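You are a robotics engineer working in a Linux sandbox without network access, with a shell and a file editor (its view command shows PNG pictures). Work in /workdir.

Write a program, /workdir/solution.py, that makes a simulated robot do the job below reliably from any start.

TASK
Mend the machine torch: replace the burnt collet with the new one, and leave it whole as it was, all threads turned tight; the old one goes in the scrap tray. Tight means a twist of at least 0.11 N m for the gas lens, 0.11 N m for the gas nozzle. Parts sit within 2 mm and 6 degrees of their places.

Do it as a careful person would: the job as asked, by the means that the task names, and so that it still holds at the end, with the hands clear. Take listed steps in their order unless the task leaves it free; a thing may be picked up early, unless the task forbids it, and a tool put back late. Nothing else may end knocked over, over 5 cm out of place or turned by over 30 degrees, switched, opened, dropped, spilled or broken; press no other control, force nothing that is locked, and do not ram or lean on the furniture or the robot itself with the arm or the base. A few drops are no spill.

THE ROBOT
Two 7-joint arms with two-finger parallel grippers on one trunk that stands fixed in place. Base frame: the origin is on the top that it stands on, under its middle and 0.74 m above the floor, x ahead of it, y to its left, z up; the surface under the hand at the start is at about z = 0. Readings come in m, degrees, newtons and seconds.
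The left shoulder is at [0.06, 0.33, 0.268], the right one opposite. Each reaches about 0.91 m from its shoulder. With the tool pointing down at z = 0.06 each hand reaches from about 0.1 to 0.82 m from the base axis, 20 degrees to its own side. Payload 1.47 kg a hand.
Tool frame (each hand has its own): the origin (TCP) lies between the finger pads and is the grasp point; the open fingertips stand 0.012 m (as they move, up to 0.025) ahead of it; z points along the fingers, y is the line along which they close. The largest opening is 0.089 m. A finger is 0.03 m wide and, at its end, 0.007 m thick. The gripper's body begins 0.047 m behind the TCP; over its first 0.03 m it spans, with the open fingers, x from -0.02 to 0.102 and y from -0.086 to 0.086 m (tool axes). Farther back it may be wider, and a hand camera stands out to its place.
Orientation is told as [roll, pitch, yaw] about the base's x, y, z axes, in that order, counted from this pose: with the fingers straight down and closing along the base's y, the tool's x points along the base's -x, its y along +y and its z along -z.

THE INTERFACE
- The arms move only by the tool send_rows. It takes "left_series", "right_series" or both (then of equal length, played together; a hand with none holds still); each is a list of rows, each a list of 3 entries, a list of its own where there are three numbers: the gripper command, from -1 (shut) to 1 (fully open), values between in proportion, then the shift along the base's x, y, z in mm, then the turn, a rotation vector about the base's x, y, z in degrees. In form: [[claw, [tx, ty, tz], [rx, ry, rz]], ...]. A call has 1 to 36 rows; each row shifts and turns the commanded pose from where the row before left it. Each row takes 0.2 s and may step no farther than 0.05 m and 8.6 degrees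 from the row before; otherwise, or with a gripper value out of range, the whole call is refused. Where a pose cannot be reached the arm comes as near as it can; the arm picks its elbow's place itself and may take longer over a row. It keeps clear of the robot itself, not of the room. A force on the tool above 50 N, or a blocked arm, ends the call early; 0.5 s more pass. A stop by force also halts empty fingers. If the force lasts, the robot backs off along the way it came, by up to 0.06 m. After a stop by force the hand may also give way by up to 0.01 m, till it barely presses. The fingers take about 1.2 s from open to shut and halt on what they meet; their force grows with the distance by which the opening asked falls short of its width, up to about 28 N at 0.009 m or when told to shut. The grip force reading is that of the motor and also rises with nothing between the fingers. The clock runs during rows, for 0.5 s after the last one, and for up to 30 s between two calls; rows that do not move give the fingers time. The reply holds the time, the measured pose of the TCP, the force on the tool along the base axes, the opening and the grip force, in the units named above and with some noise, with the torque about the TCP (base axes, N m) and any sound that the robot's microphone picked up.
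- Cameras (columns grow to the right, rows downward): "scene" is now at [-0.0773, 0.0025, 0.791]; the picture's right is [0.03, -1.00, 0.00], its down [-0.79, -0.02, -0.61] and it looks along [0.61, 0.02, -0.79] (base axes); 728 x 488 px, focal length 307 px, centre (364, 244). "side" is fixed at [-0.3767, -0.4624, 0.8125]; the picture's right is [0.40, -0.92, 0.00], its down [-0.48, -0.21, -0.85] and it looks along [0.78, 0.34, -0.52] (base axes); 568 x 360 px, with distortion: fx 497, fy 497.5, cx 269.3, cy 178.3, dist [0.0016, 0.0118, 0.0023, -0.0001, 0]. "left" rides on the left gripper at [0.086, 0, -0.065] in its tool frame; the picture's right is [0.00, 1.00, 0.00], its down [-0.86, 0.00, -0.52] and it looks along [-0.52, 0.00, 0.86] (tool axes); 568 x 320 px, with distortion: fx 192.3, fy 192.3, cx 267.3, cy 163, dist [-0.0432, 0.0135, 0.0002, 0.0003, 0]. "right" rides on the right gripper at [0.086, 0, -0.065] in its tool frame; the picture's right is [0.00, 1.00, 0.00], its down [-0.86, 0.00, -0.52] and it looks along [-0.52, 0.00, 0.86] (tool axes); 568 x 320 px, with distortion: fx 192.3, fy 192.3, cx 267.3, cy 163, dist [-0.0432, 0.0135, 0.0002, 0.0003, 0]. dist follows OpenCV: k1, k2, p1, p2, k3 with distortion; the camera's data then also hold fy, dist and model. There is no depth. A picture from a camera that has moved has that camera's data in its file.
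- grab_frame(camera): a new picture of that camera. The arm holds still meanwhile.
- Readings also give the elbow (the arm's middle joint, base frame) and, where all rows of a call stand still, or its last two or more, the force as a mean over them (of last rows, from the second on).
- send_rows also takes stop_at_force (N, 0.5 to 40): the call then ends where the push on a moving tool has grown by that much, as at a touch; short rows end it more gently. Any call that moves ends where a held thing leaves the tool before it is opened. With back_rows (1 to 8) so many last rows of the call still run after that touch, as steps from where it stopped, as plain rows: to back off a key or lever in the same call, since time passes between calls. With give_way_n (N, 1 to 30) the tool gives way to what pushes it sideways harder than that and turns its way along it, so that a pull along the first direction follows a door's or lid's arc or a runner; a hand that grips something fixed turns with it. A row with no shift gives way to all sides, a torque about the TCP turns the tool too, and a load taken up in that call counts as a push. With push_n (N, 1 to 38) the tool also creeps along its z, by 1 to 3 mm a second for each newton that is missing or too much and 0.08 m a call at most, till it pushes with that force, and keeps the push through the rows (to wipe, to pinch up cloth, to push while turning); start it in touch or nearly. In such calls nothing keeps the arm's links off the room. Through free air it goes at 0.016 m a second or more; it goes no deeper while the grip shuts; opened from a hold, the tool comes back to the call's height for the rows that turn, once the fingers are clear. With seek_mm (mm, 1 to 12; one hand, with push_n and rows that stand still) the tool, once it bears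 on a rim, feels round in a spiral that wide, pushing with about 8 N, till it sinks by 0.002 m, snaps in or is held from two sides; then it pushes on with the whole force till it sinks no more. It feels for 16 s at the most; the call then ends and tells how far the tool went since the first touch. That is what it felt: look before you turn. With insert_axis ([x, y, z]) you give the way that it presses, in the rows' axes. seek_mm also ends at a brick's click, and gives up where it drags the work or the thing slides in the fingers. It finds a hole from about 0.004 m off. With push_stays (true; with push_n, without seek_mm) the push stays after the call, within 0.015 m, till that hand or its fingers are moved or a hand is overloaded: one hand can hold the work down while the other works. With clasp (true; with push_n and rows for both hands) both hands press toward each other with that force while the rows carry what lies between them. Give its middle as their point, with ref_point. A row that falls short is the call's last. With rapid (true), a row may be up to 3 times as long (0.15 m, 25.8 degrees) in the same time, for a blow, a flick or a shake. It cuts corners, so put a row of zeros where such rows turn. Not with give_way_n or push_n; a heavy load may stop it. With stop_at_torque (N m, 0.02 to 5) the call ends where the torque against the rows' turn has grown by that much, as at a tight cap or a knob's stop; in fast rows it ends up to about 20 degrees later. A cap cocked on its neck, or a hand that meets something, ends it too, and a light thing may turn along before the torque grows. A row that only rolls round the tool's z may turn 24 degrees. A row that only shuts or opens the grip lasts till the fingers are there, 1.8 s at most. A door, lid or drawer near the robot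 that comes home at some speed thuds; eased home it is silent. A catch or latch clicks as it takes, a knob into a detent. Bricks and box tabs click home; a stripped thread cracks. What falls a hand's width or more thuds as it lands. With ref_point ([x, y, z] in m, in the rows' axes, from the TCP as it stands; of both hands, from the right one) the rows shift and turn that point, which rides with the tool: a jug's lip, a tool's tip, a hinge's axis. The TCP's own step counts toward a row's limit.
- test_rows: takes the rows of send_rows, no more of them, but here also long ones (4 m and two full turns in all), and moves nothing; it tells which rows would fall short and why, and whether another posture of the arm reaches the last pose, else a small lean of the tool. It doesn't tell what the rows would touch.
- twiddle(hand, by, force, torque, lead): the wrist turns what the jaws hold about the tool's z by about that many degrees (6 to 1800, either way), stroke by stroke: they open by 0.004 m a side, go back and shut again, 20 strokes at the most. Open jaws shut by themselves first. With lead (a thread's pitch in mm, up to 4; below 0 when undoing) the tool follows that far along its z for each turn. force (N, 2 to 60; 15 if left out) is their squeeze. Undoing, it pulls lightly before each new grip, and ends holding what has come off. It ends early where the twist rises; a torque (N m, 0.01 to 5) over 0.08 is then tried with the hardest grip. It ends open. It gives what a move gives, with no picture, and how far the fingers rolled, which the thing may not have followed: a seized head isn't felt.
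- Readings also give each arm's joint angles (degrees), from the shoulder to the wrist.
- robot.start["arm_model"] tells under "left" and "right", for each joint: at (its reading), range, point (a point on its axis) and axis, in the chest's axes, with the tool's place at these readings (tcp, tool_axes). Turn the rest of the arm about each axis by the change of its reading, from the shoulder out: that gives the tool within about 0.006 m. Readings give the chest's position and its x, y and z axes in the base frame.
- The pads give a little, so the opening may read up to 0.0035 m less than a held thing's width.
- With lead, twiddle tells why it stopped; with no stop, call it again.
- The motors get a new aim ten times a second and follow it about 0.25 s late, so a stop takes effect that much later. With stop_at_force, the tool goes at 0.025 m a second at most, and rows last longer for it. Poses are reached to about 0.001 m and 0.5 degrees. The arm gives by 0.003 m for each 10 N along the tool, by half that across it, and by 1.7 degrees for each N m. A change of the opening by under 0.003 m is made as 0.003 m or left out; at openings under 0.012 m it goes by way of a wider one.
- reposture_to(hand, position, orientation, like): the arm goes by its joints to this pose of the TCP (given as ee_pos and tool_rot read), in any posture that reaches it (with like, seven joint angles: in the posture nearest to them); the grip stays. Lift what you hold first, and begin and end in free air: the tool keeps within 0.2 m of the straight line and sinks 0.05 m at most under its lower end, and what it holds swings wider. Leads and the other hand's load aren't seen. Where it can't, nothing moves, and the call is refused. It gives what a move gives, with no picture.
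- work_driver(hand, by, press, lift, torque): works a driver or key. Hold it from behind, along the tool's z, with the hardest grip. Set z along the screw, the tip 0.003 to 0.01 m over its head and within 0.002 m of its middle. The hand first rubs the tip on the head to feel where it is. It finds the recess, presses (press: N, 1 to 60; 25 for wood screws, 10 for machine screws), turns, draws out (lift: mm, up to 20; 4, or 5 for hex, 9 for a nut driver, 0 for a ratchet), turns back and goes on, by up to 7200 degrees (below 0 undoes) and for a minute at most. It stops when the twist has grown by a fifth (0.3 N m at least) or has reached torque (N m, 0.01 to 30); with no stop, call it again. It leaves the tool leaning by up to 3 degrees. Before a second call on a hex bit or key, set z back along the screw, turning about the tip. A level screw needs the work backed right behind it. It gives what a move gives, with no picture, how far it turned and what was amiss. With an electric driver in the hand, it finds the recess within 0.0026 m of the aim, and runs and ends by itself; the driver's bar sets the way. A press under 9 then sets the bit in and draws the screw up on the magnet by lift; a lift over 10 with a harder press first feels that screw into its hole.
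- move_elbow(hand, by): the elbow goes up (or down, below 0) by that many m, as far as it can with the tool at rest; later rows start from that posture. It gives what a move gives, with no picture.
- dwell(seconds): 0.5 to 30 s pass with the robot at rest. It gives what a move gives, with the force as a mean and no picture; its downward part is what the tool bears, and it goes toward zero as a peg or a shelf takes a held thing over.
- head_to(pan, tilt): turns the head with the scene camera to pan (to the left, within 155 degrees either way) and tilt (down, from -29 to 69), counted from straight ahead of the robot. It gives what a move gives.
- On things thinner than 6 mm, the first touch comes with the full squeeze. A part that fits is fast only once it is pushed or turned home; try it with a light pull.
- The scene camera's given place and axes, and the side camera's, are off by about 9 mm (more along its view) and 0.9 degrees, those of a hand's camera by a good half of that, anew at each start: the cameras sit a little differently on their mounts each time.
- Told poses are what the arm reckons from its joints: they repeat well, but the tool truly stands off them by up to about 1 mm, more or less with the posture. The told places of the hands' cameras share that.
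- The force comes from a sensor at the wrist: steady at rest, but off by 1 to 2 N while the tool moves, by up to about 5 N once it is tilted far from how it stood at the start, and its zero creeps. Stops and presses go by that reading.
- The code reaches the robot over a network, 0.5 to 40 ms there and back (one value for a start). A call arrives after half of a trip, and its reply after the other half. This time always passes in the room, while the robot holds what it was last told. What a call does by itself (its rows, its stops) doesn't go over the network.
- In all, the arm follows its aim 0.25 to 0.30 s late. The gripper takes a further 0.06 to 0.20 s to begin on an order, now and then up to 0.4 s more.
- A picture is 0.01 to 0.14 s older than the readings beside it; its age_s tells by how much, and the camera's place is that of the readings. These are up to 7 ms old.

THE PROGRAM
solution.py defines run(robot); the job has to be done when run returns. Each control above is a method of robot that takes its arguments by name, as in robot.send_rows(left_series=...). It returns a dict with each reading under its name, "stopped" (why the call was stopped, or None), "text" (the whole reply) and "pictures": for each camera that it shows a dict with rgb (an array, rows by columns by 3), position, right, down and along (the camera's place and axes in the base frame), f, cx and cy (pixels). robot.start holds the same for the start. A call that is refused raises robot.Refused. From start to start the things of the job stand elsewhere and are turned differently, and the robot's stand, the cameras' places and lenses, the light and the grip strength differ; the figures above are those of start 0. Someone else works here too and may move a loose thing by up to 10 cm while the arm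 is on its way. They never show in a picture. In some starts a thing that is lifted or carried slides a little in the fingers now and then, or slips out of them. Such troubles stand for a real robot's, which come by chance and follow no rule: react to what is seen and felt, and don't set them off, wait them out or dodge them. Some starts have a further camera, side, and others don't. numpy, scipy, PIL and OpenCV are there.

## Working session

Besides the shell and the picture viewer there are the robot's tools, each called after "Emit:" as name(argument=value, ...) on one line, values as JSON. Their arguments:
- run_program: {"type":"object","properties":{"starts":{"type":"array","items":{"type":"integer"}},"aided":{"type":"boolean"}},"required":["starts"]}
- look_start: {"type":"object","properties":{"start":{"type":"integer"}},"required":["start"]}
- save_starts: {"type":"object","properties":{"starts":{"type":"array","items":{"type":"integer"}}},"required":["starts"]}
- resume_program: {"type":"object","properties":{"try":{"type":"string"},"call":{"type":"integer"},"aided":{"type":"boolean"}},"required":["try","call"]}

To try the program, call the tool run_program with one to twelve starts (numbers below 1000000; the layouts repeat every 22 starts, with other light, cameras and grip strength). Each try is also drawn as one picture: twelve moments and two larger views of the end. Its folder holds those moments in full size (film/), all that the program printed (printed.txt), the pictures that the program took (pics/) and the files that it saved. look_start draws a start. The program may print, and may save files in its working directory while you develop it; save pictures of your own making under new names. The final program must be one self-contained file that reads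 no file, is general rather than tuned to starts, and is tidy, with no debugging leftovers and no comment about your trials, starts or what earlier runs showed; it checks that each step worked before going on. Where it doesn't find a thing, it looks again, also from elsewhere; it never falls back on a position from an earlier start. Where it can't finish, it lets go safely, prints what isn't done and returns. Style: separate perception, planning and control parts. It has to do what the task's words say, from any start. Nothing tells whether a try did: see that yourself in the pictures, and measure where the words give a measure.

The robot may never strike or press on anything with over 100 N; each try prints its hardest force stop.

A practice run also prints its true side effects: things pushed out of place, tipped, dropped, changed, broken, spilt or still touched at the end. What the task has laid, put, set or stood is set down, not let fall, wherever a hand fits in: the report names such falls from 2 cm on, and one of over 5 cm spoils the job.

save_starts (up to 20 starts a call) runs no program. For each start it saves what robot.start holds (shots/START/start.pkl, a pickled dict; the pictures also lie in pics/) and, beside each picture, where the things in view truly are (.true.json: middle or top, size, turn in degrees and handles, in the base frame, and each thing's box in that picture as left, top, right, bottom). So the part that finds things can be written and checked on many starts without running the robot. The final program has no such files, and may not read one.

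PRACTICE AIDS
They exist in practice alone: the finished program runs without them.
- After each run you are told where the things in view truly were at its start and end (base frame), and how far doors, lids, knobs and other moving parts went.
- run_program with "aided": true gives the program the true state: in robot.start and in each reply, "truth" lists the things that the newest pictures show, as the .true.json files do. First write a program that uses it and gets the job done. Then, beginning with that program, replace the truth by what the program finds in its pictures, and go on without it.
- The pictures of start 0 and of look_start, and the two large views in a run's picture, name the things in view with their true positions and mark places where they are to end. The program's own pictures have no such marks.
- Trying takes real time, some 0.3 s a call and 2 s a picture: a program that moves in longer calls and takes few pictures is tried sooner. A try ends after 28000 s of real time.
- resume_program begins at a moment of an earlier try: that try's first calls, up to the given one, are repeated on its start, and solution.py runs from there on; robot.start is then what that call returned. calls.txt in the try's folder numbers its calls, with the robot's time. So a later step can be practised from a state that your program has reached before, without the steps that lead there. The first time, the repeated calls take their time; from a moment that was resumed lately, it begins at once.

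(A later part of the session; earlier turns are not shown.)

View /tmp/m.png

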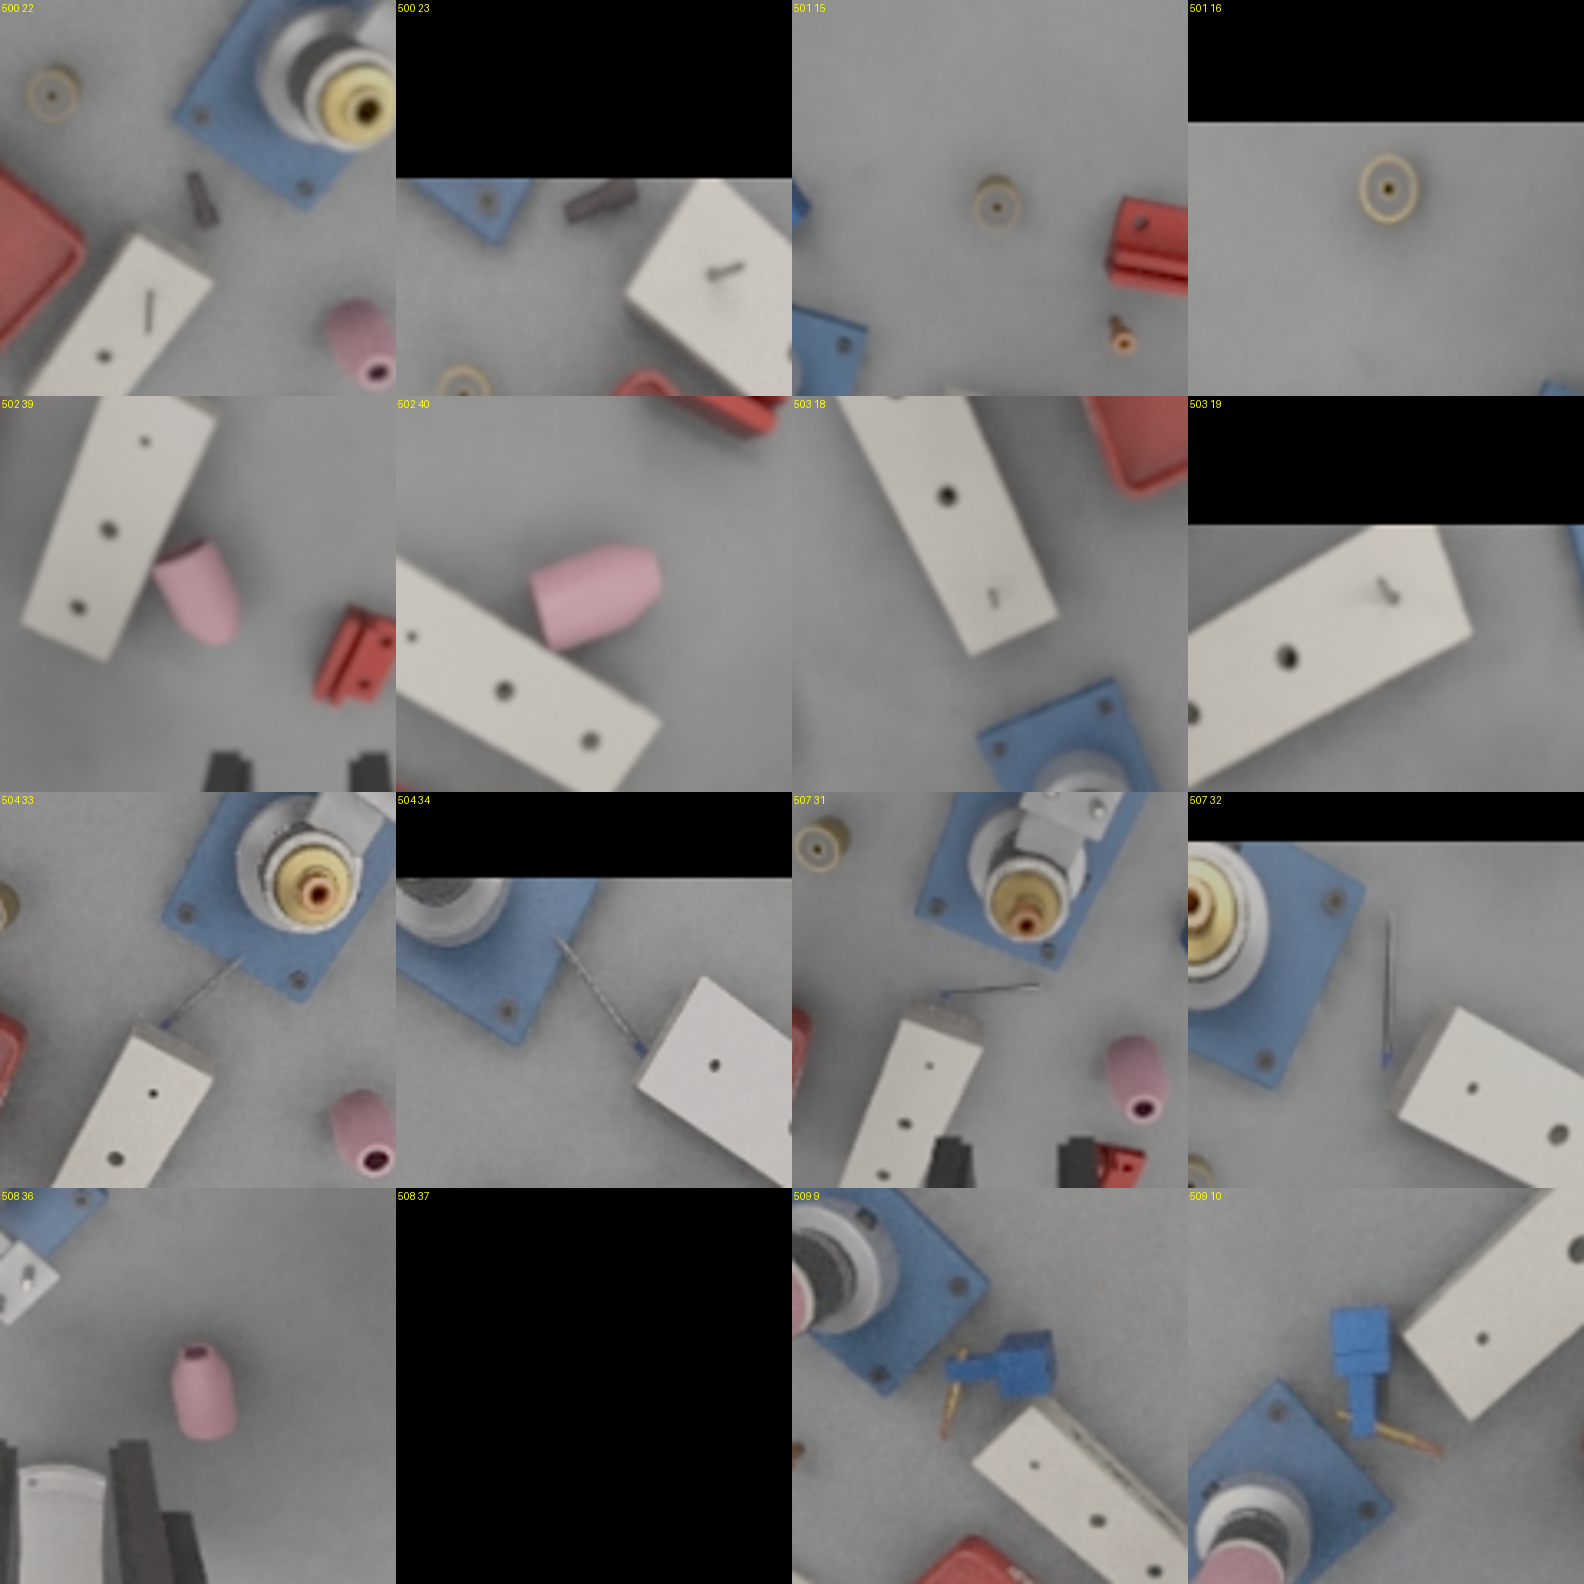

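```bash
cd /workdir; grep -B6 -A1 "has left" runs/024_start509/log.txt | cut -c1-300; echo; grep -B22 -m2 "fallen short" runs/024_start505/log.txt | cut -c1-420 | tail -32; echo; grep -B12 -m1 "finger has met" runs/024_start506/log.txt | cut -c1-300;  grep -B5 -m1 "fallen short" runs/024_start506/log.txt | cut -c1-500
```

```text
      l feel/follow/send2 15 t 67.3 p [0.6925, -0.0244, 0.1201] e [-0.4 -0.   0.1] r [0.0, 10.1, -179.6] F [0.1, 0.0, 0.4] Tz -0.01 w 0.056 j [43, 55, -24, 58, 17, 61, 23] 
      l pick/shut_on/send2 1 t 69.2 p [0.6925, -0.0247, 0.1202] e [-0.4 -0.3  0.2] r [0.1, 10.1, -179.9] F [-0.1, -0.3, 0.6] Tz 0.02 w 0.036 j [43, 55, -24, 58, 17, 61, 23] 
      l feel/follow/send2 6 t 71.0 p [0.6925, -0.0243, 0.1439] e [-0.4  0.1 -0.2] r [0.1, 10.1, -179.9] F [-0.3, -0.4, -0.6] Tz 0.01 w 0.036 j [43, 54, -24, 56, 16, 64, 23] 
      l go/follow/send2 2 t 72.0 p [0.6928, -0.0243, 0.1622] e [-0.1  0.1  0.1] r [0.1, 10.2, -179.9] F [-0.1, 0.1, 0.0] Tz -0.01 w 0.036 j [43, 53, -24, 53, 16, 66, 24] 
plan [2, 7, 8]
      l go/follow/send2 19 t 76.1 p [0.528, -0.1085, 0.1173] e [0. 0. 0.] r [-0.2, 10.0, -119.9] F [-0.2, 0.0, 0.4] Tz 0.0 w 0.0164 j [69, 47, -35, 73, 17, 67, 96] heard: thud | stopped in row 19 (left hand): the held thing left the tool; the commanded pose is now the measured one
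Trying again, since the wire guide has left the fingers.
      l free_hand/open/send2 1 t 77.5 p [0.528, -0.1086, 0.1173] e [ 0.  -0.1  0. ] r [-0.2, 9.9, -119.9] F [-0.2, -0.3, 0.4] Tz 0.0 w 0.0321 j [69, 47, -35, 73, 17, 67, 96] 

      r go/follow/send2 30 t 434.4 p [0.4837, -0.1492, 0.1075] e [-0.3  0.3 -0.8] r [-0.4, 54.7, -165.6] F [1.2, -0.2, -0.8] Tz 0.07 w 0.0216 j [-12, 0, 36, 147, -160, 23, 167] 
   v043 right carry
   * check_grip None gas lens at [ 0.5003 -0.1447  0.0812] yaw 14.7 lean 0.4 ERR [-1.6 -0.8  1.2] tyaw -90.0 ttilt 180 cpu 0.0
      r feel/follow/send2 16 t 438.3 p [0.484, -0.1495, 0.0341] e [ 0.   0.  -0.2] r [-0.4, 54.7, -165.6] F [1.2, -0.6, -0.8] Tz 0.11 w 0.0216 j [-11, 17, 34, 148, -162, 39, 162] 
      r feel/follow/send2 11 t 440.1 p [0.4843, -0.1493, 0.0275] e [ 0.3  0.2 -0. ] r [-0.4, 54.7, -165.6] F [1.2, -0.4, 0.1] Tz 0.1 w 0.0216 j [-11, 18, 34, 148, -162, 41, 162] stopped in row 6 (right hand): the force on the tool changed by as much as was asked; the commanded pose now lies on the row's line, as far along as the tool got
      r put/open/send2 1 t 441.2 p [0.4843, -0.1493, 0.0275] e [ 0.3  0.2 -0. ] r [-0.4, 54.7, -165.6] F [1.5, -0.5, -0.2] Tz 0.11 w 0.042 j [-11, 18, 34, 148, -162, 41, 162] 
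      r go/follow/send2 2 t 442.2 p [0.4833, -0.1497, 0.0518] e [-0.7 -0.2 -0.3] r [-0.4, 54.7, -165.5] F [1.4, -0.5, -0.3] Tz 0.11 w 0.042 j [-12, 12, 35, 148, -161, 36, 163] 
   v044 right put
      r approach/open/send2 1 t 443.0 p [0.4834, -0.1498, 0.0517] e [-0.6 -0.3 -0.4] r [-0.4, 54.7, -165.6] F [1.3, -0.5, -0.3] Tz 0.1 w 0.042 j [-12, 13, 35, 148, -161, 36, 163] 
      r go/follow/send2 14 t 446.7 p [0.5003, -0.1451, 0.1065] e [-0.4 -0.1 -0. ] r [0.1, 0.0, -150.5] F [0.5, -0.4, 0.1] Tz 0.0 w 0.042 j [52, 46, -49, 86, -142, -64, 145] 
   v045 right approach
   * refine True gas lens at [ 0.502  -0.1449  0.    ] yaw 14.9 lean 0.0 cpu 0.3
      r go/follow/send2 3 t 448.2 p [0.5018, -0.1448, 0.0585] e [-0.2  0.1 -0. ] r [0.1, 0.0, -150.5] F [0.3, -0.6, 0.3] Tz 0.0 w 0.042 j [50, 50, -47, 88, -138, -59, 142] 
      r feel/follow/send2 7 t 450.1 p [0.5015, -0.1451, 0.0306] e [-0.5 -0.2  0.1] r [0.1, 0.0, -150.5] F [0.4, -0.1, 0.5] Tz 0.0 w 0.042 j [49, 52, -46, 88, -136, -57, 141] 
      r pick/shut_on/send2 1 t 451.9 p [0.5015, -0.1451, 0.0306] e [-0.5 -0.2  0.1] r [0.0, 0.0, -150.5] F [0.4, -0.1, 0.5] Tz 0.0 w 0.0224 j [49, 52, -46, 88, -136, -57, 141] 
      r feel/follow/send2 5 t 453.4 p [0.5024, -0.145, 0.0452] e [ 0.4 -0.1 -0.3] r [0.1, 0.0, -150.5] F [0.2, -0.5, -0.5] Tz 0.0 w 0.0224 j [50, 51, -47, 88, -137, -58, 142] 
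      r go/follow/send2 2 t 454.4 p [0.5018, -0.145, 0.0636] e [-0.2 -0.1  0.1] r [0.1, 0.0, -150.5] F [0.6, -0.4, -0.5] Tz 0.0 w 0.0224 j [51, 50, -48, 88, -138, -60, 142] 
      r go/follow/send2 15 t 456.8 p [0.5477, -0.0894, 0.2136] e [0. 0. 0.] r [0.1, 0.0, -150.5] F [0.3, -0.6, -0.4] Tz 0.0 w 0.0224 j [35, 62, -46, 30, -140, -94, 164] right hand out of reach, approached as far as the arm can: row 9 (row 9: joint 6 at its end (1 is at the shoulder); short by 0.005 m and 0.0 degrees)
      r go/follow/send2 4 t 457.6 p [0.5482, -0.0879, 0.2131] e [0. 0. 0.] r [0.0, 0.1, -150.5] F [0.4, -0.5, -0.5] Tz 0.01 w 0.0224 j [33, 63, -41, 26, -143, -95, 166] right hand out of reach, approached as far as the arm can: row 1 (row 1: joint 6 at its end (1 is at the shoulder); short by 0.026 m and 0.0 degrees)
Trying again, since the arm has fallen short.
      r go/follow/send2 10 t 460.2 p [0.5004, -0.1454, 0.1127] e [ 0.1 -0.1  0.1] r [0.0, 0.1, -150.0] F [0.7, -0.2, -0.4] Tz 0.0 w 0.0224 j [47, 43, -41, 85, -149, -63, 149] 
   v046 right carry
   * check_grip None gas lens at [ 0.5014 -0.145   0.0821] yaw 15.0 lean 0.1 ERR [ 0.4 -0.   0.1] tyaw -90.0 ttilt 180 cpu 0.2
      r feel/follow/send2 16 t 464.3 p [0.5002, -0.1455, 0.0388] e [ 0.4 -0.2  0.2] r [0.0, 0.1, -150.0] F [0.2, -0.3, -0.1] Tz 0.0 w 0.0224 j [46, 49, -38, 88, -144, -55, 146] 
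      r feel/follow/send2 10 t 466.0 p [0.5003, -0.1453, 0.0307] e [ 0.5 -0.  -0. ] r [0.0, 0.1, -150.0] F [0.5, -0.3, 0.9] Tz 0.01 w 0.0224 j [45, 49, -38, 88, -144, -54, 145] stopped in row 6 (right hand): the force on the tool changed by as much as was asked; the commanded pose now lies on the row's line, as far along as the tool got
      r put/open/send2 1 t 467.2 p [0.5003, -0.1453, 0.0306] e [ 0.5 -0.  -0.1] r [0.0, 0.1, -150.0] F [0.4, -0.4, 0.5] Tz 0.0 w 0.0423 j [45, 49, -38, 88, -144, -54, 145] 
      r go/follow/send2 3 t 468.3 p [0.5, -0.1456, 0.0623] e [ 0.2 -0.3 -0.2] r [0.0, 0.1, -150.0] F [0.9, 0.0, 0.0] Tz 0.0 w 0.0423 j [47, 47, -40, 88, -145, -57, 146] 
   v047 right put
      r go/follow/send2 3 t 469.5 p [0.4992, -0.1453, 0.1126] e [-0.6 -0.   0.1] r [0.0, 0.1, -150.0] F [0.6, -0.5, 0.2] Tz 0.01 w 0.0423 j [49, 43, -44, 85, -147, -63, 148] 
      r go/follow/send2 10 t 471.5 p [0.539, -0.0996, 0.2479] e [0. 0. 0.] r [0.0, 0.3, -152.7] F [-0.1, -0.2, 0.1] Tz 0.01 w 0.0423 j [31, 55, -24, 31, -160, -94, 171] right hand out of reach, approached as far as the arm can: row 7 (row 7: joint 6 at its end (1 is at the shoulder); short by 0.035 m and 1.0 degrees)
      r go/follow/send2 2 t 472.3 p [0.5389, -0.0988, 0.2503] e [0. 0. 0.] r [0.0, 0.3, -153.2] F [0.3, -0.4, 0.1] Tz 0.01 w 0.0423 j [30, 56, -24, 29, -159, -95, 172] right hand out of reach, approached as far as the arm can: row 1 (row 1: joint 6, 7 at its end (1 is at the shoulder); short by 0.033 m and 1.0 degrees)
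Trying again, since the arm has fallen short.

   * check_grip None gas nozzle at [0.5968 0.0233 0.0817] yaw 40.6 lean 90.0 ERR [ 0.2 -1.2  1.7] tyaw 38.0 ttilt 90 cpu 0.0
      r feel/follow/send2 13 t 251.6 p [0.5811, 0.0432, 0.0416] e [-0.2 -0.1 -0.6] r [-0.1, 35.0, 130.6] F [-0.2, 0.0, -0.7] Tz 0.03 w 0.0356 j [56, 50, -14, 79, -27, 57, 112] 
      r feel/follow/send2 11 t 253.3 p [0.5812, 0.0439, 0.0358] e [-0.1  0.6 -0. ] r [-0.1, 35.0, 130.6] F [-0.1, 0.0, 0.2] Tz 0.03 w 0.0356 j [56, 51, -14, 79, -27, 57, 112] stopped in row 6 (right hand): the force on the tool changed by as much as was asked; the commanded pose now lies on the row'
      r put/open/send2 1 t 254.4 p [0.5814, 0.043, 0.0359] e [ 0.1 -0.3  0.1] r [-0.1, 35.0, 130.6] F [-0.2, -0.5, -0.4] Tz 0.06 w 0.056 j [56, 51, -15, 79, -27, 57, 112] 
      r go/follow/send2 3 t 255.5 p [0.5815, 0.0432, 0.068] e [ 0.2 -0.1 -0.1] r [-0.1, 35.0, 130.6] F [-0.4, 0.2, -0.1] Tz 0.04 w 0.056 j [56, 48, -15, 79, -27, 60, 111] 
   v022 right put
      r approach/open/send2 1 t 256.4 p [0.5815, 0.0431, 0.0677] e [ 0.2 -0.2 -0.4] r [-0.1, 35.0, 130.6] F [-0.4, 0.3, -0.1] Tz 0.03 w 0.056 j [56, 48, -15, 79, -27, 60, 111] 
      r go/follow/send2 37 t 264.8 p [0.5801, 0.0433, 0.1024] e [-0.4  0.   0.3] r [0.1, -34.9, -49.1] F [-0.2, 0.1, -0.2] Tz 0.02 w 0.056 j [35, 45, 17, 77, -49, 72, -60] 
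   v023 right approach
   * refine True gas nozzle at [0.6015 0.0264 0.018 ] yaw -44.7 lean 90.0 ERR [-0.2 -1.2 -0. ] tyaw 41.0 ttilt 90 cpu 0.1
      r go/follow/send2 3 t 266.1 p [0.584, 0.0463, 0.0638] e [-0.1  0.  -0.3] r [0.1, -34.9, -49.1] F [-0.1, 0.1, -0.1] Tz 0.02 w 0.056 j [35, 49, 15, 76, -51, 69, -58] 
      r feel/follow/send2 7 t 267.6 p [0.5845, 0.046, 0.0518] e [ 0.4 -0.3 -0. ] r [0.3, -34.4, -49.0] F [-0.2, -0.1, -0.1] Tz 0.03 w 0.056 j [35, 50, 15, 76, -51, 68, -58] stopped in row 5 (right hand): the force on the tool changed by as much as was asked; the commanded pose now lies on the row's 
Trying again, since a finger has met something by the gas nozzle.
   v037 right search
   * find_anywhere True gas nozzle at [0.5984 0.0234 0.018 ] yaw 130.2 lean 90.0 ERR [ 1.  -0.9  1. ] tyaw 40.0 ttilt 90 cpu 1.0
      r approach/open/send2 1 t 362.0 p [0.5279, 0.1201, 0.2795] e [ 0.  -0.3 -0.5] r [-0.1, 0.0, 123.3] F [-0.1, -0.3, 0.3] Tz 0.0 w 0.0553 j [51, 40, -15, 51, 10, 88, 96] 
      r go/follow/send2 33 t 365.0 p [0.5457, 0.0931, 0.2293] e [0. 0. 0.] r [0.0, -11.7, -173.5] F [-0.3, -0.6, -0.1] Tz -0.02 w 0.0553 j [38, 63, -2, 17, 8, 109, 33] right hand out of reach, approached as far as the arm can: row 12 (row 12: the arm is stretched; short by 0.003 m and 3.0 degrees)
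      r go/follow/send2 17 t 365.7 p [0.5453, 0.0909, 0.2263] e [0. 0. 0.] r [0.3, -12.2, -171.7] F [-0.2, -0.5, 0.0] Tz -0.02 w 0.0549 j [39, 61, -2, 22, 8, 107, 31] right hand out of reach, approached as far as the arm can: row 1 (row 1: the arm is stretched; short by 0.006 m and 6.0 degrees)
Trying again, since the arm has fallen short.
```

```bash
cd /workdir; wc -l src/*; cat src/a_head.py src/b_shapes.py src/c_things.py
```

```text
   25 src/a_head.py
   88 src/b_shapes.py
  164 src/c_things.py
  150 src/d_view.py
  169 src/e_fit.py
  263 src/f_eyes.py
  218 src/g_plan.py
  134 src/h_arm.py
  356 src/i_job.py
 1567 total
"""Replace the burnt collet of a machine torch.

The torch is taken apart from the top (wire guide, gas nozzle, gas lens, electrode,
collet) and built up again in the order of its leaflet. The file has five parts:
the shapes of things, perception, planning, control, and the job itself.
Lengths are in metres and angles in degrees.
"""
from dataclasses import dataclass, field, replace
from functools import cached_property

import cv2
import numpy as np
from scipy.optimize import least_squares
from scipy.spatial import ConvexHull
from scipy.spatial.transform import Rotation


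class Trouble(Exception):
    """A step has failed, and trying it again has not helped."""


class Setback(Exception):
    """A step has failed, but may work from its beginning again."""


# ----------------------------------------------------------------------------
# Shapes
# ----------------------------------------------------------------------------

UP = np.array([0.0, 0.0, 1.0])


def turn(axis, degrees):
    """The rotation matrix of a turn about the x, y or z axis."""
    c, s = np.cos(np.radians(degrees)), np.sin(np.radians(degrees))
    i, j = {"x": (1, 2), "y": (2, 0), "z": (0, 1)}[axis]
    matrix = np.eye(3)
    matrix[i, i], matrix[i, j], matrix[j, i], matrix[j, j] = c, -s, s, c
    return matrix


def wrap(degrees):
    return (degrees + 180.0) % 360.0 - 180.0


def heading(vector):
    return float(np.degrees(np.arctan2(vector[1], vector[0])))


def apart(a, b):
    """The level distance between two points."""
    return float(np.hypot(a[0] - b[0], a[1] - b[1]))


class Pose:
    """A place and three axes. Calling it carries points out of its frame."""

    def __init__(self, place=(0.0, 0.0, 0.0), axes=None):
        self.place = np.array(place, float)
        self.axes = np.eye(3) if axes is None else np.array(axes, float)

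    @classmethod
    def level(cls, x, y, z=0.0, yaw=0.0):
        return cls((x, y, z), turn("z", yaw))

    def __call__(self, points):
        return np.asarray(points, float) @ self.axes.T + self.place

    def __mul__(self, other):
        return Pose(self(other.place), self.axes @ other.axes)

    def inverse(self):
        return Pose(-self.place @ self.axes, self.axes.T)

    def shifted(self, shift):
        return Pose(self.place + shift, self.axes)

    def raised(self, height):
        return self.shifted(height * UP)

    @property
    def yaw(self):
        return heading(self.axes[:, 0])


def upright(pose):
    return pose.axes[2, 2] > 0.9


def block(xs, ys, zs):
    """The corners of a box. Every shape is a list of such convex pieces."""
    return np.array([(x, y, z) for x in xs for y in ys for z in zs], float)


def lathed(*profile, sides=32):
    """A convex piece of revolution about z, from its (radius, height) pairs."""
    angles = np.arange(sides) * 2 * np.pi / sides
    ring = np.column_stack([np.cos(angles), np.sin(angles)])
    return np.vstack([np.column_stack([r * ring, np.full(sides, z)]) for r, z in profile])


def rod(start, end, radius):
    """A round bar between two points of the x-z plane."""
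    (x0, z0), (x1, z1) = start, end
    length = np.hypot(x1 - x0, z1 - z0)
    lean = np.degrees(np.arctan2(x1 - x0, z1 - z0))
    return Pose((x0, 0, z0), turn("y", lean))(lathed((radius, 0), (radius, length), sides=12))


def placed(shape, pose):
    return [pose(piece) for piece in shape]


def disc(radius, x, z):
    return lathed((radius, z), sides=16) + (x, 0, 0)


@dataclass(frozen=True, eq=False)
class Thing:
    """A thing in its own frame: the origin in the middle of its foot, z up."""
    name: str
    painted: dict           # its pieces by their colour, the main colour first
    plain: tuple = ()       # pieces whose colour tells nothing
    marks: dict = field(default_factory=dict)   # flat patches on its top, by their colour
    symmetry: float = 360   # the turn after which it looks the same; 0 if it is round

    @property
    def colour(self):
        return next(iter(self.painted))

    @cached_property
    def shape(self):
        return [piece for pieces in self.painted.values() for piece in pieces] + list(self.plain)

    @cached_property
    def areas(self):
        """The mean silhouette of each piece of the main colour."""
        return np.array([ConvexHull(piece).area / 4 for piece in self.painted[self.colour]])

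    @cached_property
    def middle(self):
        middles = [(piece.min(0) + piece.max(0)) / 2 for piece in self.painted[self.colour]]
        return np.average(middles, axis=0, weights=self.areas)

    @cached_property
    def height(self):
        return float(np.vstack(self.shape)[:, 2].max())

    @cached_property
    def faces(self):
        return [np.unique(ConvexHull(piece).equations.round(6), axis=0) for piece in self.shape]

    def distance(self, points):
        """How far each point of its own frame lies outside it, never overstated."""
        return np.min([(points @ faces[:, :3].T + faces[:, 3]).max(1) for faces in self.faces], axis=0)


@dataclass(frozen=True, eq=False)
class Part(Thing):
    """A thing that belongs on the torch."""
    symmetry: float = 0
    seat: tuple = ()        # its origin in the torch's frame
    width: float = 0.0      # between the fingers
    pinch: float = 0.0      # the fingertips' height over its foot in an upright grasp
    upper: float = 0.023    # how far from its foot it is taken when it lies
    entry: float = 0.0      # how far over its seat it is free to move sideways
    thread: float = 0.0     # the length of its thread
    sides: tuple = (turn("y", 90),)     # how it is turned when it lies

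    def span(self, direction):
        return float(np.ptp(np.vstack(self.painted[self.colour]) @ direction))

    def top(self, pose):
        return float(pose(np.vstack(self.shape))[:, 2].max())

    def bottom(self, pose):
        return float(pose(np.vstack(self.shape))[:, 2].min())


THREAD_PITCH = 0.0015
COLLET = [lathed((0.0031, 0), (0.0043, 0.0012), (0.0043, 0.021)), lathed((0.0064, 0.021), (0.0064, 0.031))]
GUIDE = Part("wire guide",
             {"navy": [block((-0.012, 0.012), (-0.018, 0.018), (0, 0.026)),
                       block((-0.0044, 0.0059), (-0.005, 0.005), (0.026, 0.056))],
              "brass": [rod((-0.005, 0.0527), (-0.0235, 0.061), 0.003)]},
             (rod((0.013, 0.0445), (0.006, 0.0477), 0.003), rod((-0.0235, 0.061), (-0.0385, 0.068), 0.002)),
             symmetry=360, seat=(0.047, 0, 0.085), width=0.036, pinch=0.010, entry=0.017,
             sides=(turn("y", 90), turn("y", -69), turn("x", 90), turn("x", -90)))
NOZZLE = Part("gas nozzle", {"pink": [lathed((0.018, 0), (0.018, 0.0374), (0.0105, 0.054))]},
              seat=(0, 0, 0.091), width=0.036, pinch=0.011, entry=0.062, thread=0.0045)
LENS = Part("gas lens", {"brass": [lathed((0.011, 0), (0.011, 0.026))]}, (lathed((0.0095, 0.025), (0.0095, 0.026)),),
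            {"grey": [disc(0.0095, 0, 0.026)]}, seat=(0, 0, 0.099), width=0.022, pinch=0.006, entry=0.054, thread=0.0045)
ELECTRODE = Part("electrode", {"dim": [lathed((0.001, 0), (0.002, 0.0013), (0.002, 0.033), sides=12),
                                       lathed((0.002, 0.033), (0.002, 0.060), (0.0003, 0.067), sides=12)]},
                 seat=(0, 0, 0.085), width=0.004, pinch=0.040, upper=0.050, entry=0.032)
ELECTRODE_BAND = Thing("electrode's band", {"violet": [lathed((0.0017, 0.001), (0.002, 0.005), sides=12)]})
OLD_COLLET = Part("burnt collet", {"dark": COLLET},
                  seat=(0, 0, 0.086), width=0.0127, pinch=0.0225, upper=0.027, entry=0.020, sides=(turn("y", 84),))
NEW_COLLET = replace(OLD_COLLET, name="new collet", painted={"copper": COLLET})

# The torch without its loose parts, on its plate; x points to the wire guide's bracket.
TORCH = Thing("torch",
              {"blue": [np.vstack([block((-0.060, 0.070), (-0.045, 0.045), (0, 0.0104)),
                                   block((-0.0584, 0.0684), (-0.0434, 0.0434), (0.012,))])],
               "brass": [lathed((0.014, 0.091), (0.014, 0.098)), lathed((0.008, 0.098), (0.008, 0.106))]},
              (lathed((0.028, 0.012), (0.028, 0.036)), lathed((0.019, 0.036), (0.019, 0.091)),
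               block((0.015, 0.060), (-0.013, 0.013), (0.068, 0.078)),
               block((0.034, 0.060), (-0.019, 0.019), (0.078, 0.085))))
HOLDER = Thing("spares holder", {"cream": [block((-0.075, 0.075), (-0.025, 0.025), (0, 0.030))]},
               marks={"dim": [disc(0.003, 0.05, 0.030), disc(0.005, 0, 0.030), disc(0.005, -0.05, 0.030)]},
               symmetry=180)
TRAY = Thing("scrap tray",
             {"red": [block((-0.060, 0.060), (-0.045, 0.045), (0, 0.004)),
                      *(block((0.056 * side, 0.060 * side), (-0.045, 0.045), (0, 0.025)) for side in (-1, 1)),
                      *(block((-0.060, 0.060), (0.041 * side, 0.045 * side), (0, 0.025)) for side in (-1, 1))]},
             symmetry=180)
SLOTTED_BLOCK = Thing("slotted block", {"red": [block((-0.028, 0.028), (-0.020, 0.020), (0, 0.027))]}, symmetry=180)
LEAFLET = Thing("leaflet",
                {"paper": [np.vstack([block((-0.21, 0.21), (-0.096, -0.093), (0,)),
                                      block((-0.21, 0.21), (0.042, 0.046), (0.265,))]),
                           block((-0.21, 0.21), (-0.093, 0.096), (0, 0.003))]})
HEAD_POST = Thing("head post", {"dark": [lathed((0.065, 0), (0.065, 0.02), sides=12),
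                                         lathed((0.035, 0), (0.035, 0.8), sides=12)]})
ARM_FOOT = Thing("arm's foot", {"white": [lathed((0.07, 0), (0.07, 0.2), sides=12)]})
HOLE_DEPTH = 0.024
GROUNDS = {None: 0.0, TRAY: 0.004, TORCH: 0.012, HOLDER: 0.030}     # the height at which each bears a loose part


def torch_with(parts):
    """The torch with these parts in their seats, as one thing."""
    painted, plain = {colour: list(pieces) for colour, pieces in TORCH.painted.items()}, list(TORCH.plain)
    for part in parts:
        plain += placed(part.plain, Pose(part.seat))
        for colour, pieces in part.painted.items():
            (painted.setdefault(colour, []) if colour in HUES else plain).extend(placed(pieces, Pose(part.seat)))
    return Thing("torch", painted, tuple(plain))


class World(dict):
    """The pose of each thing that is not in a hand."""

    def without(self, *things):
        return {thing: pose for thing, pose in self.items() if thing not in things}

    def seat(self, part):
        return self[TORCH] * Pose(part.seat)

    def small_hole(self):
        """The electrode's pose in the holder."""
        return self[HOLDER] * Pose((0.05, 0, HOLDER.height - HOLE_DEPTH))

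    def bearer(self, place):
        """The thing that this place lies in or over; None for the bare bench."""
        for thing in (TORCH, HOLDER, TRAY):
            if thing in self and np.all(np.abs(self[thing].inverse()(place) - thing.shape[0].mean(0))[:2]
                                        < np.ptp(thing.shape[0], axis=0)[:2] / 2):
                return thing
        return None

    def socket(self, pose):
        """The thing that holds a part with this pose on a seat or in a hole; None if the part is loose."""
        bearer, height = self.bearer(pose.place), pose.place[2]
        return bearer if (bearer is TORCH and height > 0.05) or (bearer is HOLDER and height < 0.02) else None

    def riders(self, thing):
        return [part for part, pose in self.items() if isinstance(part, Part) and self.bearer(pose.place) is thing]

    def fitted(self):
        return [part for part in self.riders(TORCH) if self.socket(self[part])]

    def move(self, thing, pose):
        """Notes a thing's new pose; the parts that it bears go with it."""
        for part in self.riders(thing):
            self[part] = pose * self[thing].inverse() * self[part]
        self[thing] = pose
```

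```bash
cd /workdir; cat src/d_view.py src/e_fit.py
```

```text
# ----------------------------------------------------------------------------
# Perception
# ----------------------------------------------------------------------------

# For each colour: its hue, the tolerance of the hue, and the least and most saturation.
HUES = {"pink": (346, 14, 0.17, 0.55), "red": (2, 10, 0.4, 2), "copper": (22, 10, 0.3, 2),
        "brass": (42, 11, 0.3, 2), "blue": (216, 22, 0.3, 0.7), "navy": (218, 22, 0.58, 2),
        "violet": (235, 14, 0.25, 2)}


def balanced(rgb):
    """The picture scaled so that the grey bench, which fills most of it, is (1, 1, 1)."""
    image = np.asarray(rgb, np.float32)
    pixels = image[::3, ::3].reshape(-1, 3) + 1.0
    pixels = pixels[pixels.mean(1) > 0.5 * np.median(pixels.mean(1))]
    tint = pixels / pixels.mean(1, keepdims=True)
    grey = np.abs(tint - 1).max(1) < 0.2
    if np.count_nonzero(grey) > 100:
        pixels = pixels[grey & (tint[:, 2] >= np.median(tint[grey, 2]))]
    return image / np.median(pixels, axis=0)


def colour_score(image, colour):
    """For each pixel of a balanced picture, a number that is over 0 where it has this colour."""
    smooth = cv2.GaussianBlur(image, (0, 0), 0.6)
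    hue, saturation, value = cv2.split(cv2.cvtColor(smooth, cv2.COLOR_RGB2HSV))
    chroma = saturation * value
    if colour == "cream":
        red, green, blue = cv2.split(cv2.GaussianBlur(image, (0, 0), 0.9) + 0.02)
        tint = (np.minimum(red, green) - blue) / green + 0.07 * np.clip(value - 1.1, 0, 0.6)  # highlights pale
        return np.minimum.reduce([(tint - 0.045) / 0.03, (0.25 - saturation) / 0.1, (value - 0.5) / 0.2])
    if colour == "paper":  # cream, with whatever is printed on it
        score = colour_score(image, "cream")
        sheets = cv2.morphologyEx((score > 0).astype(np.uint8), cv2.MORPH_OPEN, np.ones((2, 2), np.uint8))
        borders, _ = cv2.findContours(sheets, cv2.RETR_EXTERNAL, cv2.CHAIN_APPROX_SIMPLE)
        return np.maximum(score, cv2.erode(cv2.drawContours(sheets, borders, -1, 1, cv2.FILLED), None) - 0.5)
    if colour == "grey":
        return (0.2 - saturation) / 0.15
    if colour == "dark":
        return np.minimum((0.55 - value) / 0.2, (0.26 - chroma) / 0.08)
    if colour == "dim":  # narrow, and darker than what is round it
        red, _, blue = cv2.split(smooth)
        around = cv2.morphologyEx(red, cv2.MORPH_CLOSE, np.ones((13, 13), np.uint8))
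        return np.minimum((0.8 - red / (around + 0.01)) / 0.2, (0.2 - red + blue) / 0.08)
    middle, tolerance, least, most = HUES[colour]
    return np.minimum.reduce([(tolerance - np.abs(wrap(hue - middle))) / 5, (chroma - 0.09) / 0.06,
                              (saturation - least) / 0.15, (most - saturation) / 0.15])


class View:
    """A picture with its camera. `mount` is the camera's shift and turn from where it is told."""

    def __init__(self, picture, mount=None, own=()):
        self.image = balanced(picture["rgb"])
        axes = np.column_stack([picture["right"], picture["down"], picture["along"]])
        self.told = Pose(picture["position"], Rotation.from_matrix(axes).as_matrix())
        self.focal = np.array([picture["f"], picture.get("fy", picture["f"])])
        self.centre = np.array([picture["cx"], picture["cy"]])
        self.distortion = np.array(picture.get("dist", np.zeros(5)), float)
        self.own = list(own)
        self.masks = {}
        self.remount(np.zeros(6) if mount is None else mount)

    def remount(self, mount):
        self.camera = self.told * Pose(mount[:3], Rotation.from_rotvec(mount[3:]).as_matrix())

    def depth(self, points):
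        return (np.asarray(points) - self.camera.place) @ self.camera.axes[:, 2]

    def project(self, points):
        local = (np.atleast_2d(points) - self.camera.place) @ self.camera.axes
        flat = np.clip(local[:, :2] / np.maximum(local[:, 2:], 1e-3), -3, 3)
        x, y = flat.T
        k1, k2, p1, p2, k3 = self.distortion
        r2 = x * x + y * y
        swell = 1 + r2 * (k1 + r2 * (k2 + r2 * k3))
        bent = np.column_stack([x * swell + 2 * p1 * x * y + p2 * (r2 + 2 * x * x),
                                y * swell + 2 * p2 * x * y + p1 * (r2 + 2 * y * y)])
        return bent * self.focal + self.centre

    def lift(self, pixels, height):
        """Where the rays of these pixels meet the level plane at this height."""
        bent = (np.reshape(pixels, (-1, 1, 2)) - self.centre) / self.focal
        flat = cv2.undistortPoints(bent, np.eye(3), self.distortion).reshape(-1, 2)
        rays = np.column_stack([flat, np.ones(len(flat))]) @ self.camera.axes.T
        reach = (height - self.camera.place[2]) / np.minimum(rays[:, 2:], -1e-3)
        return self.camera.place + rays * reach

    def covers(self, pixels, margin=0):
        rows, columns = self.image.shape[:2]
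        return np.all((pixels >= margin) & (pixels <= np.array([columns, rows]) - 1 - margin), axis=-1)

    def mask(self, colour):
        """How much each pixel, from 0 to 1, is of this colour."""
        if colour not in self.masks:
            self.masks[colour] = np.clip(colour_score(self.image, colour) + 0.5, 0, 1).astype(np.float32)
        return self.masks[colour]

    def blobs(self, colour):
        """The middle and the area of each patch of this colour."""
        _, _, sizes, middles = cv2.connectedComponentsWithStats((self.mask(colour) > 0.5).astype(np.uint8))
        return [(middle, area) for middle, area in zip(middles[1:], sizes[1:, cv2.CC_STAT_AREA]) if area > 3]

    def stencil(self, pieces, window):
        """The part of each pixel that these pieces cover, within (left, top, right, bottom)."""
        left, top, right, bottom = window
        if not pieces:
            return np.zeros((bottom - top, right - left), np.float32)
        fine = 3 if (right - left) * (bottom - top) < 10000 else 1
        sheet = np.zeros(((bottom - top) * fine, (right - left) * fine), np.uint8)
        for piece in pieces:
            piece = piece[self.depth(piece) > 0.01]
            if len(piece) > 2:
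                pixels = (self.project(piece) - (left, top) + 0.5) * fine - 0.5
                corners = np.round(np.clip(pixels, -2e4, 2e4) * 16).astype(np.int32)
                cv2.fillConvexPoly(sheet, cv2.convexHull(corners), 255, shift=4)
        return cv2.resize(sheet, (right - left, bottom - top), interpolation=cv2.INTER_AREA) / np.float32(255)

    def window(self, pieces, margin, whole=False):
        """The rectangle round these pieces, `whole` or cut to the picture; None if they are out of it."""
        points = np.vstack(pieces)
        if self.depth(points).min() < 0.01:
            return None
        pixels, size = self.project(points), np.array(self.image.shape[1::-1])
        low, high = np.floor(pixels.min(0) - margin).astype(int), np.ceil(pixels.max(0) + margin).astype(int)
        if np.any(np.minimum(high, size) - np.maximum(low, 0) < 3):
            return None
        border = size // 4 if whole else 0
        return (*np.maximum(low, -border), *np.minimum(high, size + border))

    def showing(self, thing, pose, window):
        """The thing's pieces, placed, if any of it may fall in this window."""
        pieces = placed(thing.shape, pose)
        pixels = self.project(np.vstack(pieces))
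        return pieces if np.all(pixels.max(0) > window[:2]) and np.all(pixels.min(0) < window[2:]) else []


def sample(image, pixels):
    """The image's values at a two-dimensional array of pixel positions."""
    pixels = pixels.astype(np.float32)
    return cv2.remap(image, pixels[..., 0], pixels[..., 1], cv2.INTER_CUBIC, borderMode=cv2.BORDER_REPLICATE)


def crop(image, window):
    """This rectangle of the image, with zeros where it reaches beyond it."""
    left, top, right, bottom = window
    shift = np.float32([[1, 0, -left], [0, 1, -top]])
    return cv2.warpAffine(image, shift, (int(right - left), int(bottom - top)), flags=cv2.INTER_NEAREST)


def pieces_of(things):
    return [piece for thing, pose in things.items() for piece in placed(thing.shape, pose)]


def patches_of(thing):
    """Its (colour, pieces) pairs, with the flat marks last."""
    return [*thing.painted.items(), *thing.marks.items()]


def hiding(view, piece, others):
    """Those of the other pieces that may hide some of this one from the camera, which is above them all."""
    away = (piece.mean(0) - view.camera.place) * (1, 1, 0)
    low, far = piece[:, 2].min() + 0.0005, (piece @ away).max()
    return [other for other in others if other[:, 2].max() > low and (other @ away).min() < far]


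def unlike(thing, pieces, pose):
    """The thing's pieces other than these, placed."""
    return placed([piece for piece in thing.shape if not any(piece is own for own in pieces)], pose)


def likeness(view, thing, pose, others, slack=0.0):
    """How well the thing's colours fill its silhouette and end there, within `slack` of this pose.

    Returns the likeness from 0 to 1, the weight that it deserves, and where the thing fits best.
    """
    middle = pose(thing.middle)
    depth = view.depth(middle)
    reach = int(np.ceil(slack * view.focal[0] / max(depth, 0.05)))
    frame = view.window(placed(thing.shape, pose), 4, whole=True)
    if frame is None or not view.covers(view.project(middle)[0], -reach - 10):
        return 0.0, 0.0, pose
    wide = np.add(frame, (-reach, -reach, reach, reach))
    inside = crop(np.ones(view.image.shape[:2], np.float32), wide)
    neighbours = [piece for other in others.items() for piece in view.showing(*other, wide)]
    scores, weights = [], []
    for colour, pieces in patches_of(thing):
        alike = [piece for other, at in others.items() for piece in placed(other.painted.get(colour, ()), at)]
        free = inside * (1 - view.stencil(view.own + alike, wide))
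        covers = neighbours + unlike(thing, pieces, pose)
        whole = [(piece, view.stencil([piece], frame)) for piece in placed(pieces, pose)]
        drawn = np.max([cut * (1 - view.stencil(hiding(view, piece, covers), frame)) for piece, cut in whole], axis=0)
        around, seen = cv2.dilate(drawn, np.ones((7, 7), np.uint8)), crop(view.mask(colour), wide) * free
        shared, due, found = (cv2.matchTemplate(a, b, cv2.TM_CCORR)
                              for a, b in ((seen, drawn), (free, drawn), (seen, around)))
        scores.append(shared / (due + found - shared + 1.0))
        weights.append(np.sqrt(np.clip(due, 0, 400)) * (1.0 if not weights else 0.5))
        if len(weights) == 1:
            shown = due / (np.max([cut for _, cut in whole], axis=0).sum() + 1e-6)
    total = np.sum(weights, axis=0) + 1e-6
    score = np.sum(np.multiply(scores, weights), axis=0) / total
    offsets = np.hypot(*(np.indices(score.shape) - reach)) / max(reach, 1)
    row, column = np.unravel_index(np.argmax(score * np.minimum(2 * shown, 1) - 0.05 * offsets), score.shape)
    best = view.lift(view.project(middle) + (column - reach, row - reach), middle[2])[0]
    weight = weights[0][row, column] / 20 * np.clip(2 * shown[row, column] - 0.4, 0, 1)
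    return float(score[row, column]), float(weight), pose.shifted(best - middle)


def within(pixels, hull, margin):
    """Which pixels lie in this convex polygon, grown by the margin."""
    edges = np.roll(hull, -1, 0) - hull
    normals = np.column_stack([edges[:, 1], -edges[:, 0]])
    normals /= np.linalg.norm(normals, axis=1, keepdims=True) + 1e-9
    return np.all(pixels @ normals.T - (hull * normals).sum(1) < margin, axis=1)


def hull_of(view, piece):
    pixels = view.project(piece)
    order = cv2.convexHull(pixels.astype(np.float32), returnPoints=False)[:, 0]
    return order, pixels[order]


def outline(view, shape, pose, others):
    """Points on the shape's visible outline, in its own frame, and their normals in the picture."""
    pieces = placed(shape, pose)
    if view.window(pieces, 0) is None:
        return np.zeros((0, 3)), np.zeros((0, 2))
    hulls = [hull_of(view, piece) for piece in pieces]
    points, normals = [], []
    for piece, there, (order, hull) in zip(shape, pieces, hulls):
        edges = np.roll(hull, -1, 0) - hull
        lengths = np.linalg.norm(edges, axis=1) + 1e-9
        ends = np.cumsum(lengths)
        stations = np.arange(0.5, ends[-1], max(1.0, ends[-1] / 160))
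        k = np.searchsorted(ends, stations)
        share = (1 - (ends[k] - stations) / lengths[k])[:, None]
        spots = piece[order[k]] * (1 - share) + piece[np.roll(order, -1)[k]] * share
        facing = np.column_stack([edges[k, 1], -edges[k, 0]]) / lengths[k, None]
        pixels = view.project(pose(spots))
        shown = view.covers(pixels, 4)
        for _, other in hulls:
            if other is not hull:
                shown &= ~within(pixels + 0.7 * facing, other, 0.0)
        for cover in hiding(view, there, others) + view.own:
            if view.window([cover], 2) is not None:
                shown &= ~within(pixels + facing, hull_of(view, cover)[1], 1.0)
        points.append(spots[shown])
        normals.append(facing[shown])
    return np.vstack(points), np.vstack(normals)


def edge_offsets(view, colour, pixels, normals, reach):
    """How far along each normal the colour's edge lies, and whether there is one."""
    steps = np.arange(-reach - 2.0, reach + 2.01, 0.25)
    lines = pixels[:, None] + steps[:, None] * normals[:, None]
    strength = sample(view.mask(colour), lines)
    if reach > 2:
        profile, least = strength, 0.3
    else:
        colours = sample(view.image, lines)
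        contrast = colours[:, np.abs(steps + 2) < 1].mean(1) - colours[:, np.abs(steps - 2) < 1].mean(1)
        contrast /= np.linalg.norm(contrast, axis=1, keepdims=True) + 1e-6
        profile, least = (colours * contrast[:, None]).sum(2), 0.08
    fall = profile[:, :-6] - profile[:, 6:]
    middles = steps[3:-3]
    best = np.argmax(fall * (np.abs(middles) <= reach) * (1 - 0.4 * (middles / reach) ** 2), axis=1)
    best = np.clip(best, 1, len(middles) - 2)
    rows = np.arange(len(best))
    before, peak, after = fall[rows, best - 1], fall[rows, best], fall[rows, best + 1]
    nudge = np.clip(0.5 * (before - after) / np.minimum(before - 2 * peak + after, -1e-6), -1, 1)
    inside = strength[rows, np.maximum(best - 4, 0)]
    return middles[best] + 0.25 * nudge, (peak > least) & (inside > 0.3)


def fit_outline(views, thing, pose_from, spread, others, reaches, mount_from=None):
    """The unknowns that lay a thing's outline on the edges in the views, and the share of it that found one.

    `pose_from` makes the thing's pose from the unknowns, and `mount_from` the cameras' mount;
    `spread` is how far each unknown may stray from zero.
    """
    spread, patches, neighbours = np.array(spread, float), patches_of(thing), pieces_of(others)
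    state = np.zeros(len(spread) + len(patches))  # the unknowns, then how much blur swells each patch

    def settle(state):
        unknowns = spread * state[:len(spread)]
        for view in views if mount_from else ():
            view.remount(mount_from(unknowns))
        return unknowns, pose_from(unknowns)

    def misses(state, matches):
        pose = settle(state)[1]
        return np.concatenate([((view.project(pose(points)) - edges) * normals).sum(1) + 0.5 * state[len(spread) + k]
                               for view, k, points, normals, edges in matches])

    share = 0.0
    for reach in reaches:
        pose, matches, total = settle(state)[1], [], 0
        for k, (colour, shape) in enumerate(patches):
            covers = neighbours + unlike(thing, shape, pose)
            for view in views:
                points, normals = outline(view, shape, pose, covers)
                if len(points):
                    pixels = view.project(pose(points))
                    offsets, found = edge_offsets(view, colour, pixels, normals, reach)
                    edges = pixels + offsets[:, None] * normals
                    matches.append((view, k, points[found], normals[found], edges[found]))
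                    total += len(points)
        if sum(len(match[2]) for match in matches) < 10:
            return settle(state)[0], 0.0

        def cost(state):
            gaps = misses(state, matches) / (0.2 * reach)
            return np.concatenate([np.sign(gaps) * np.sqrt(np.log1p(gaps ** 2)), state])

        state = least_squares(cost, state, method="lm", max_nfev=12 * (len(state) + 1)).x
        share = np.count_nonzero(np.abs(misses(state, matches)) < 0.7) / total
    return settle(state)[0], share
```

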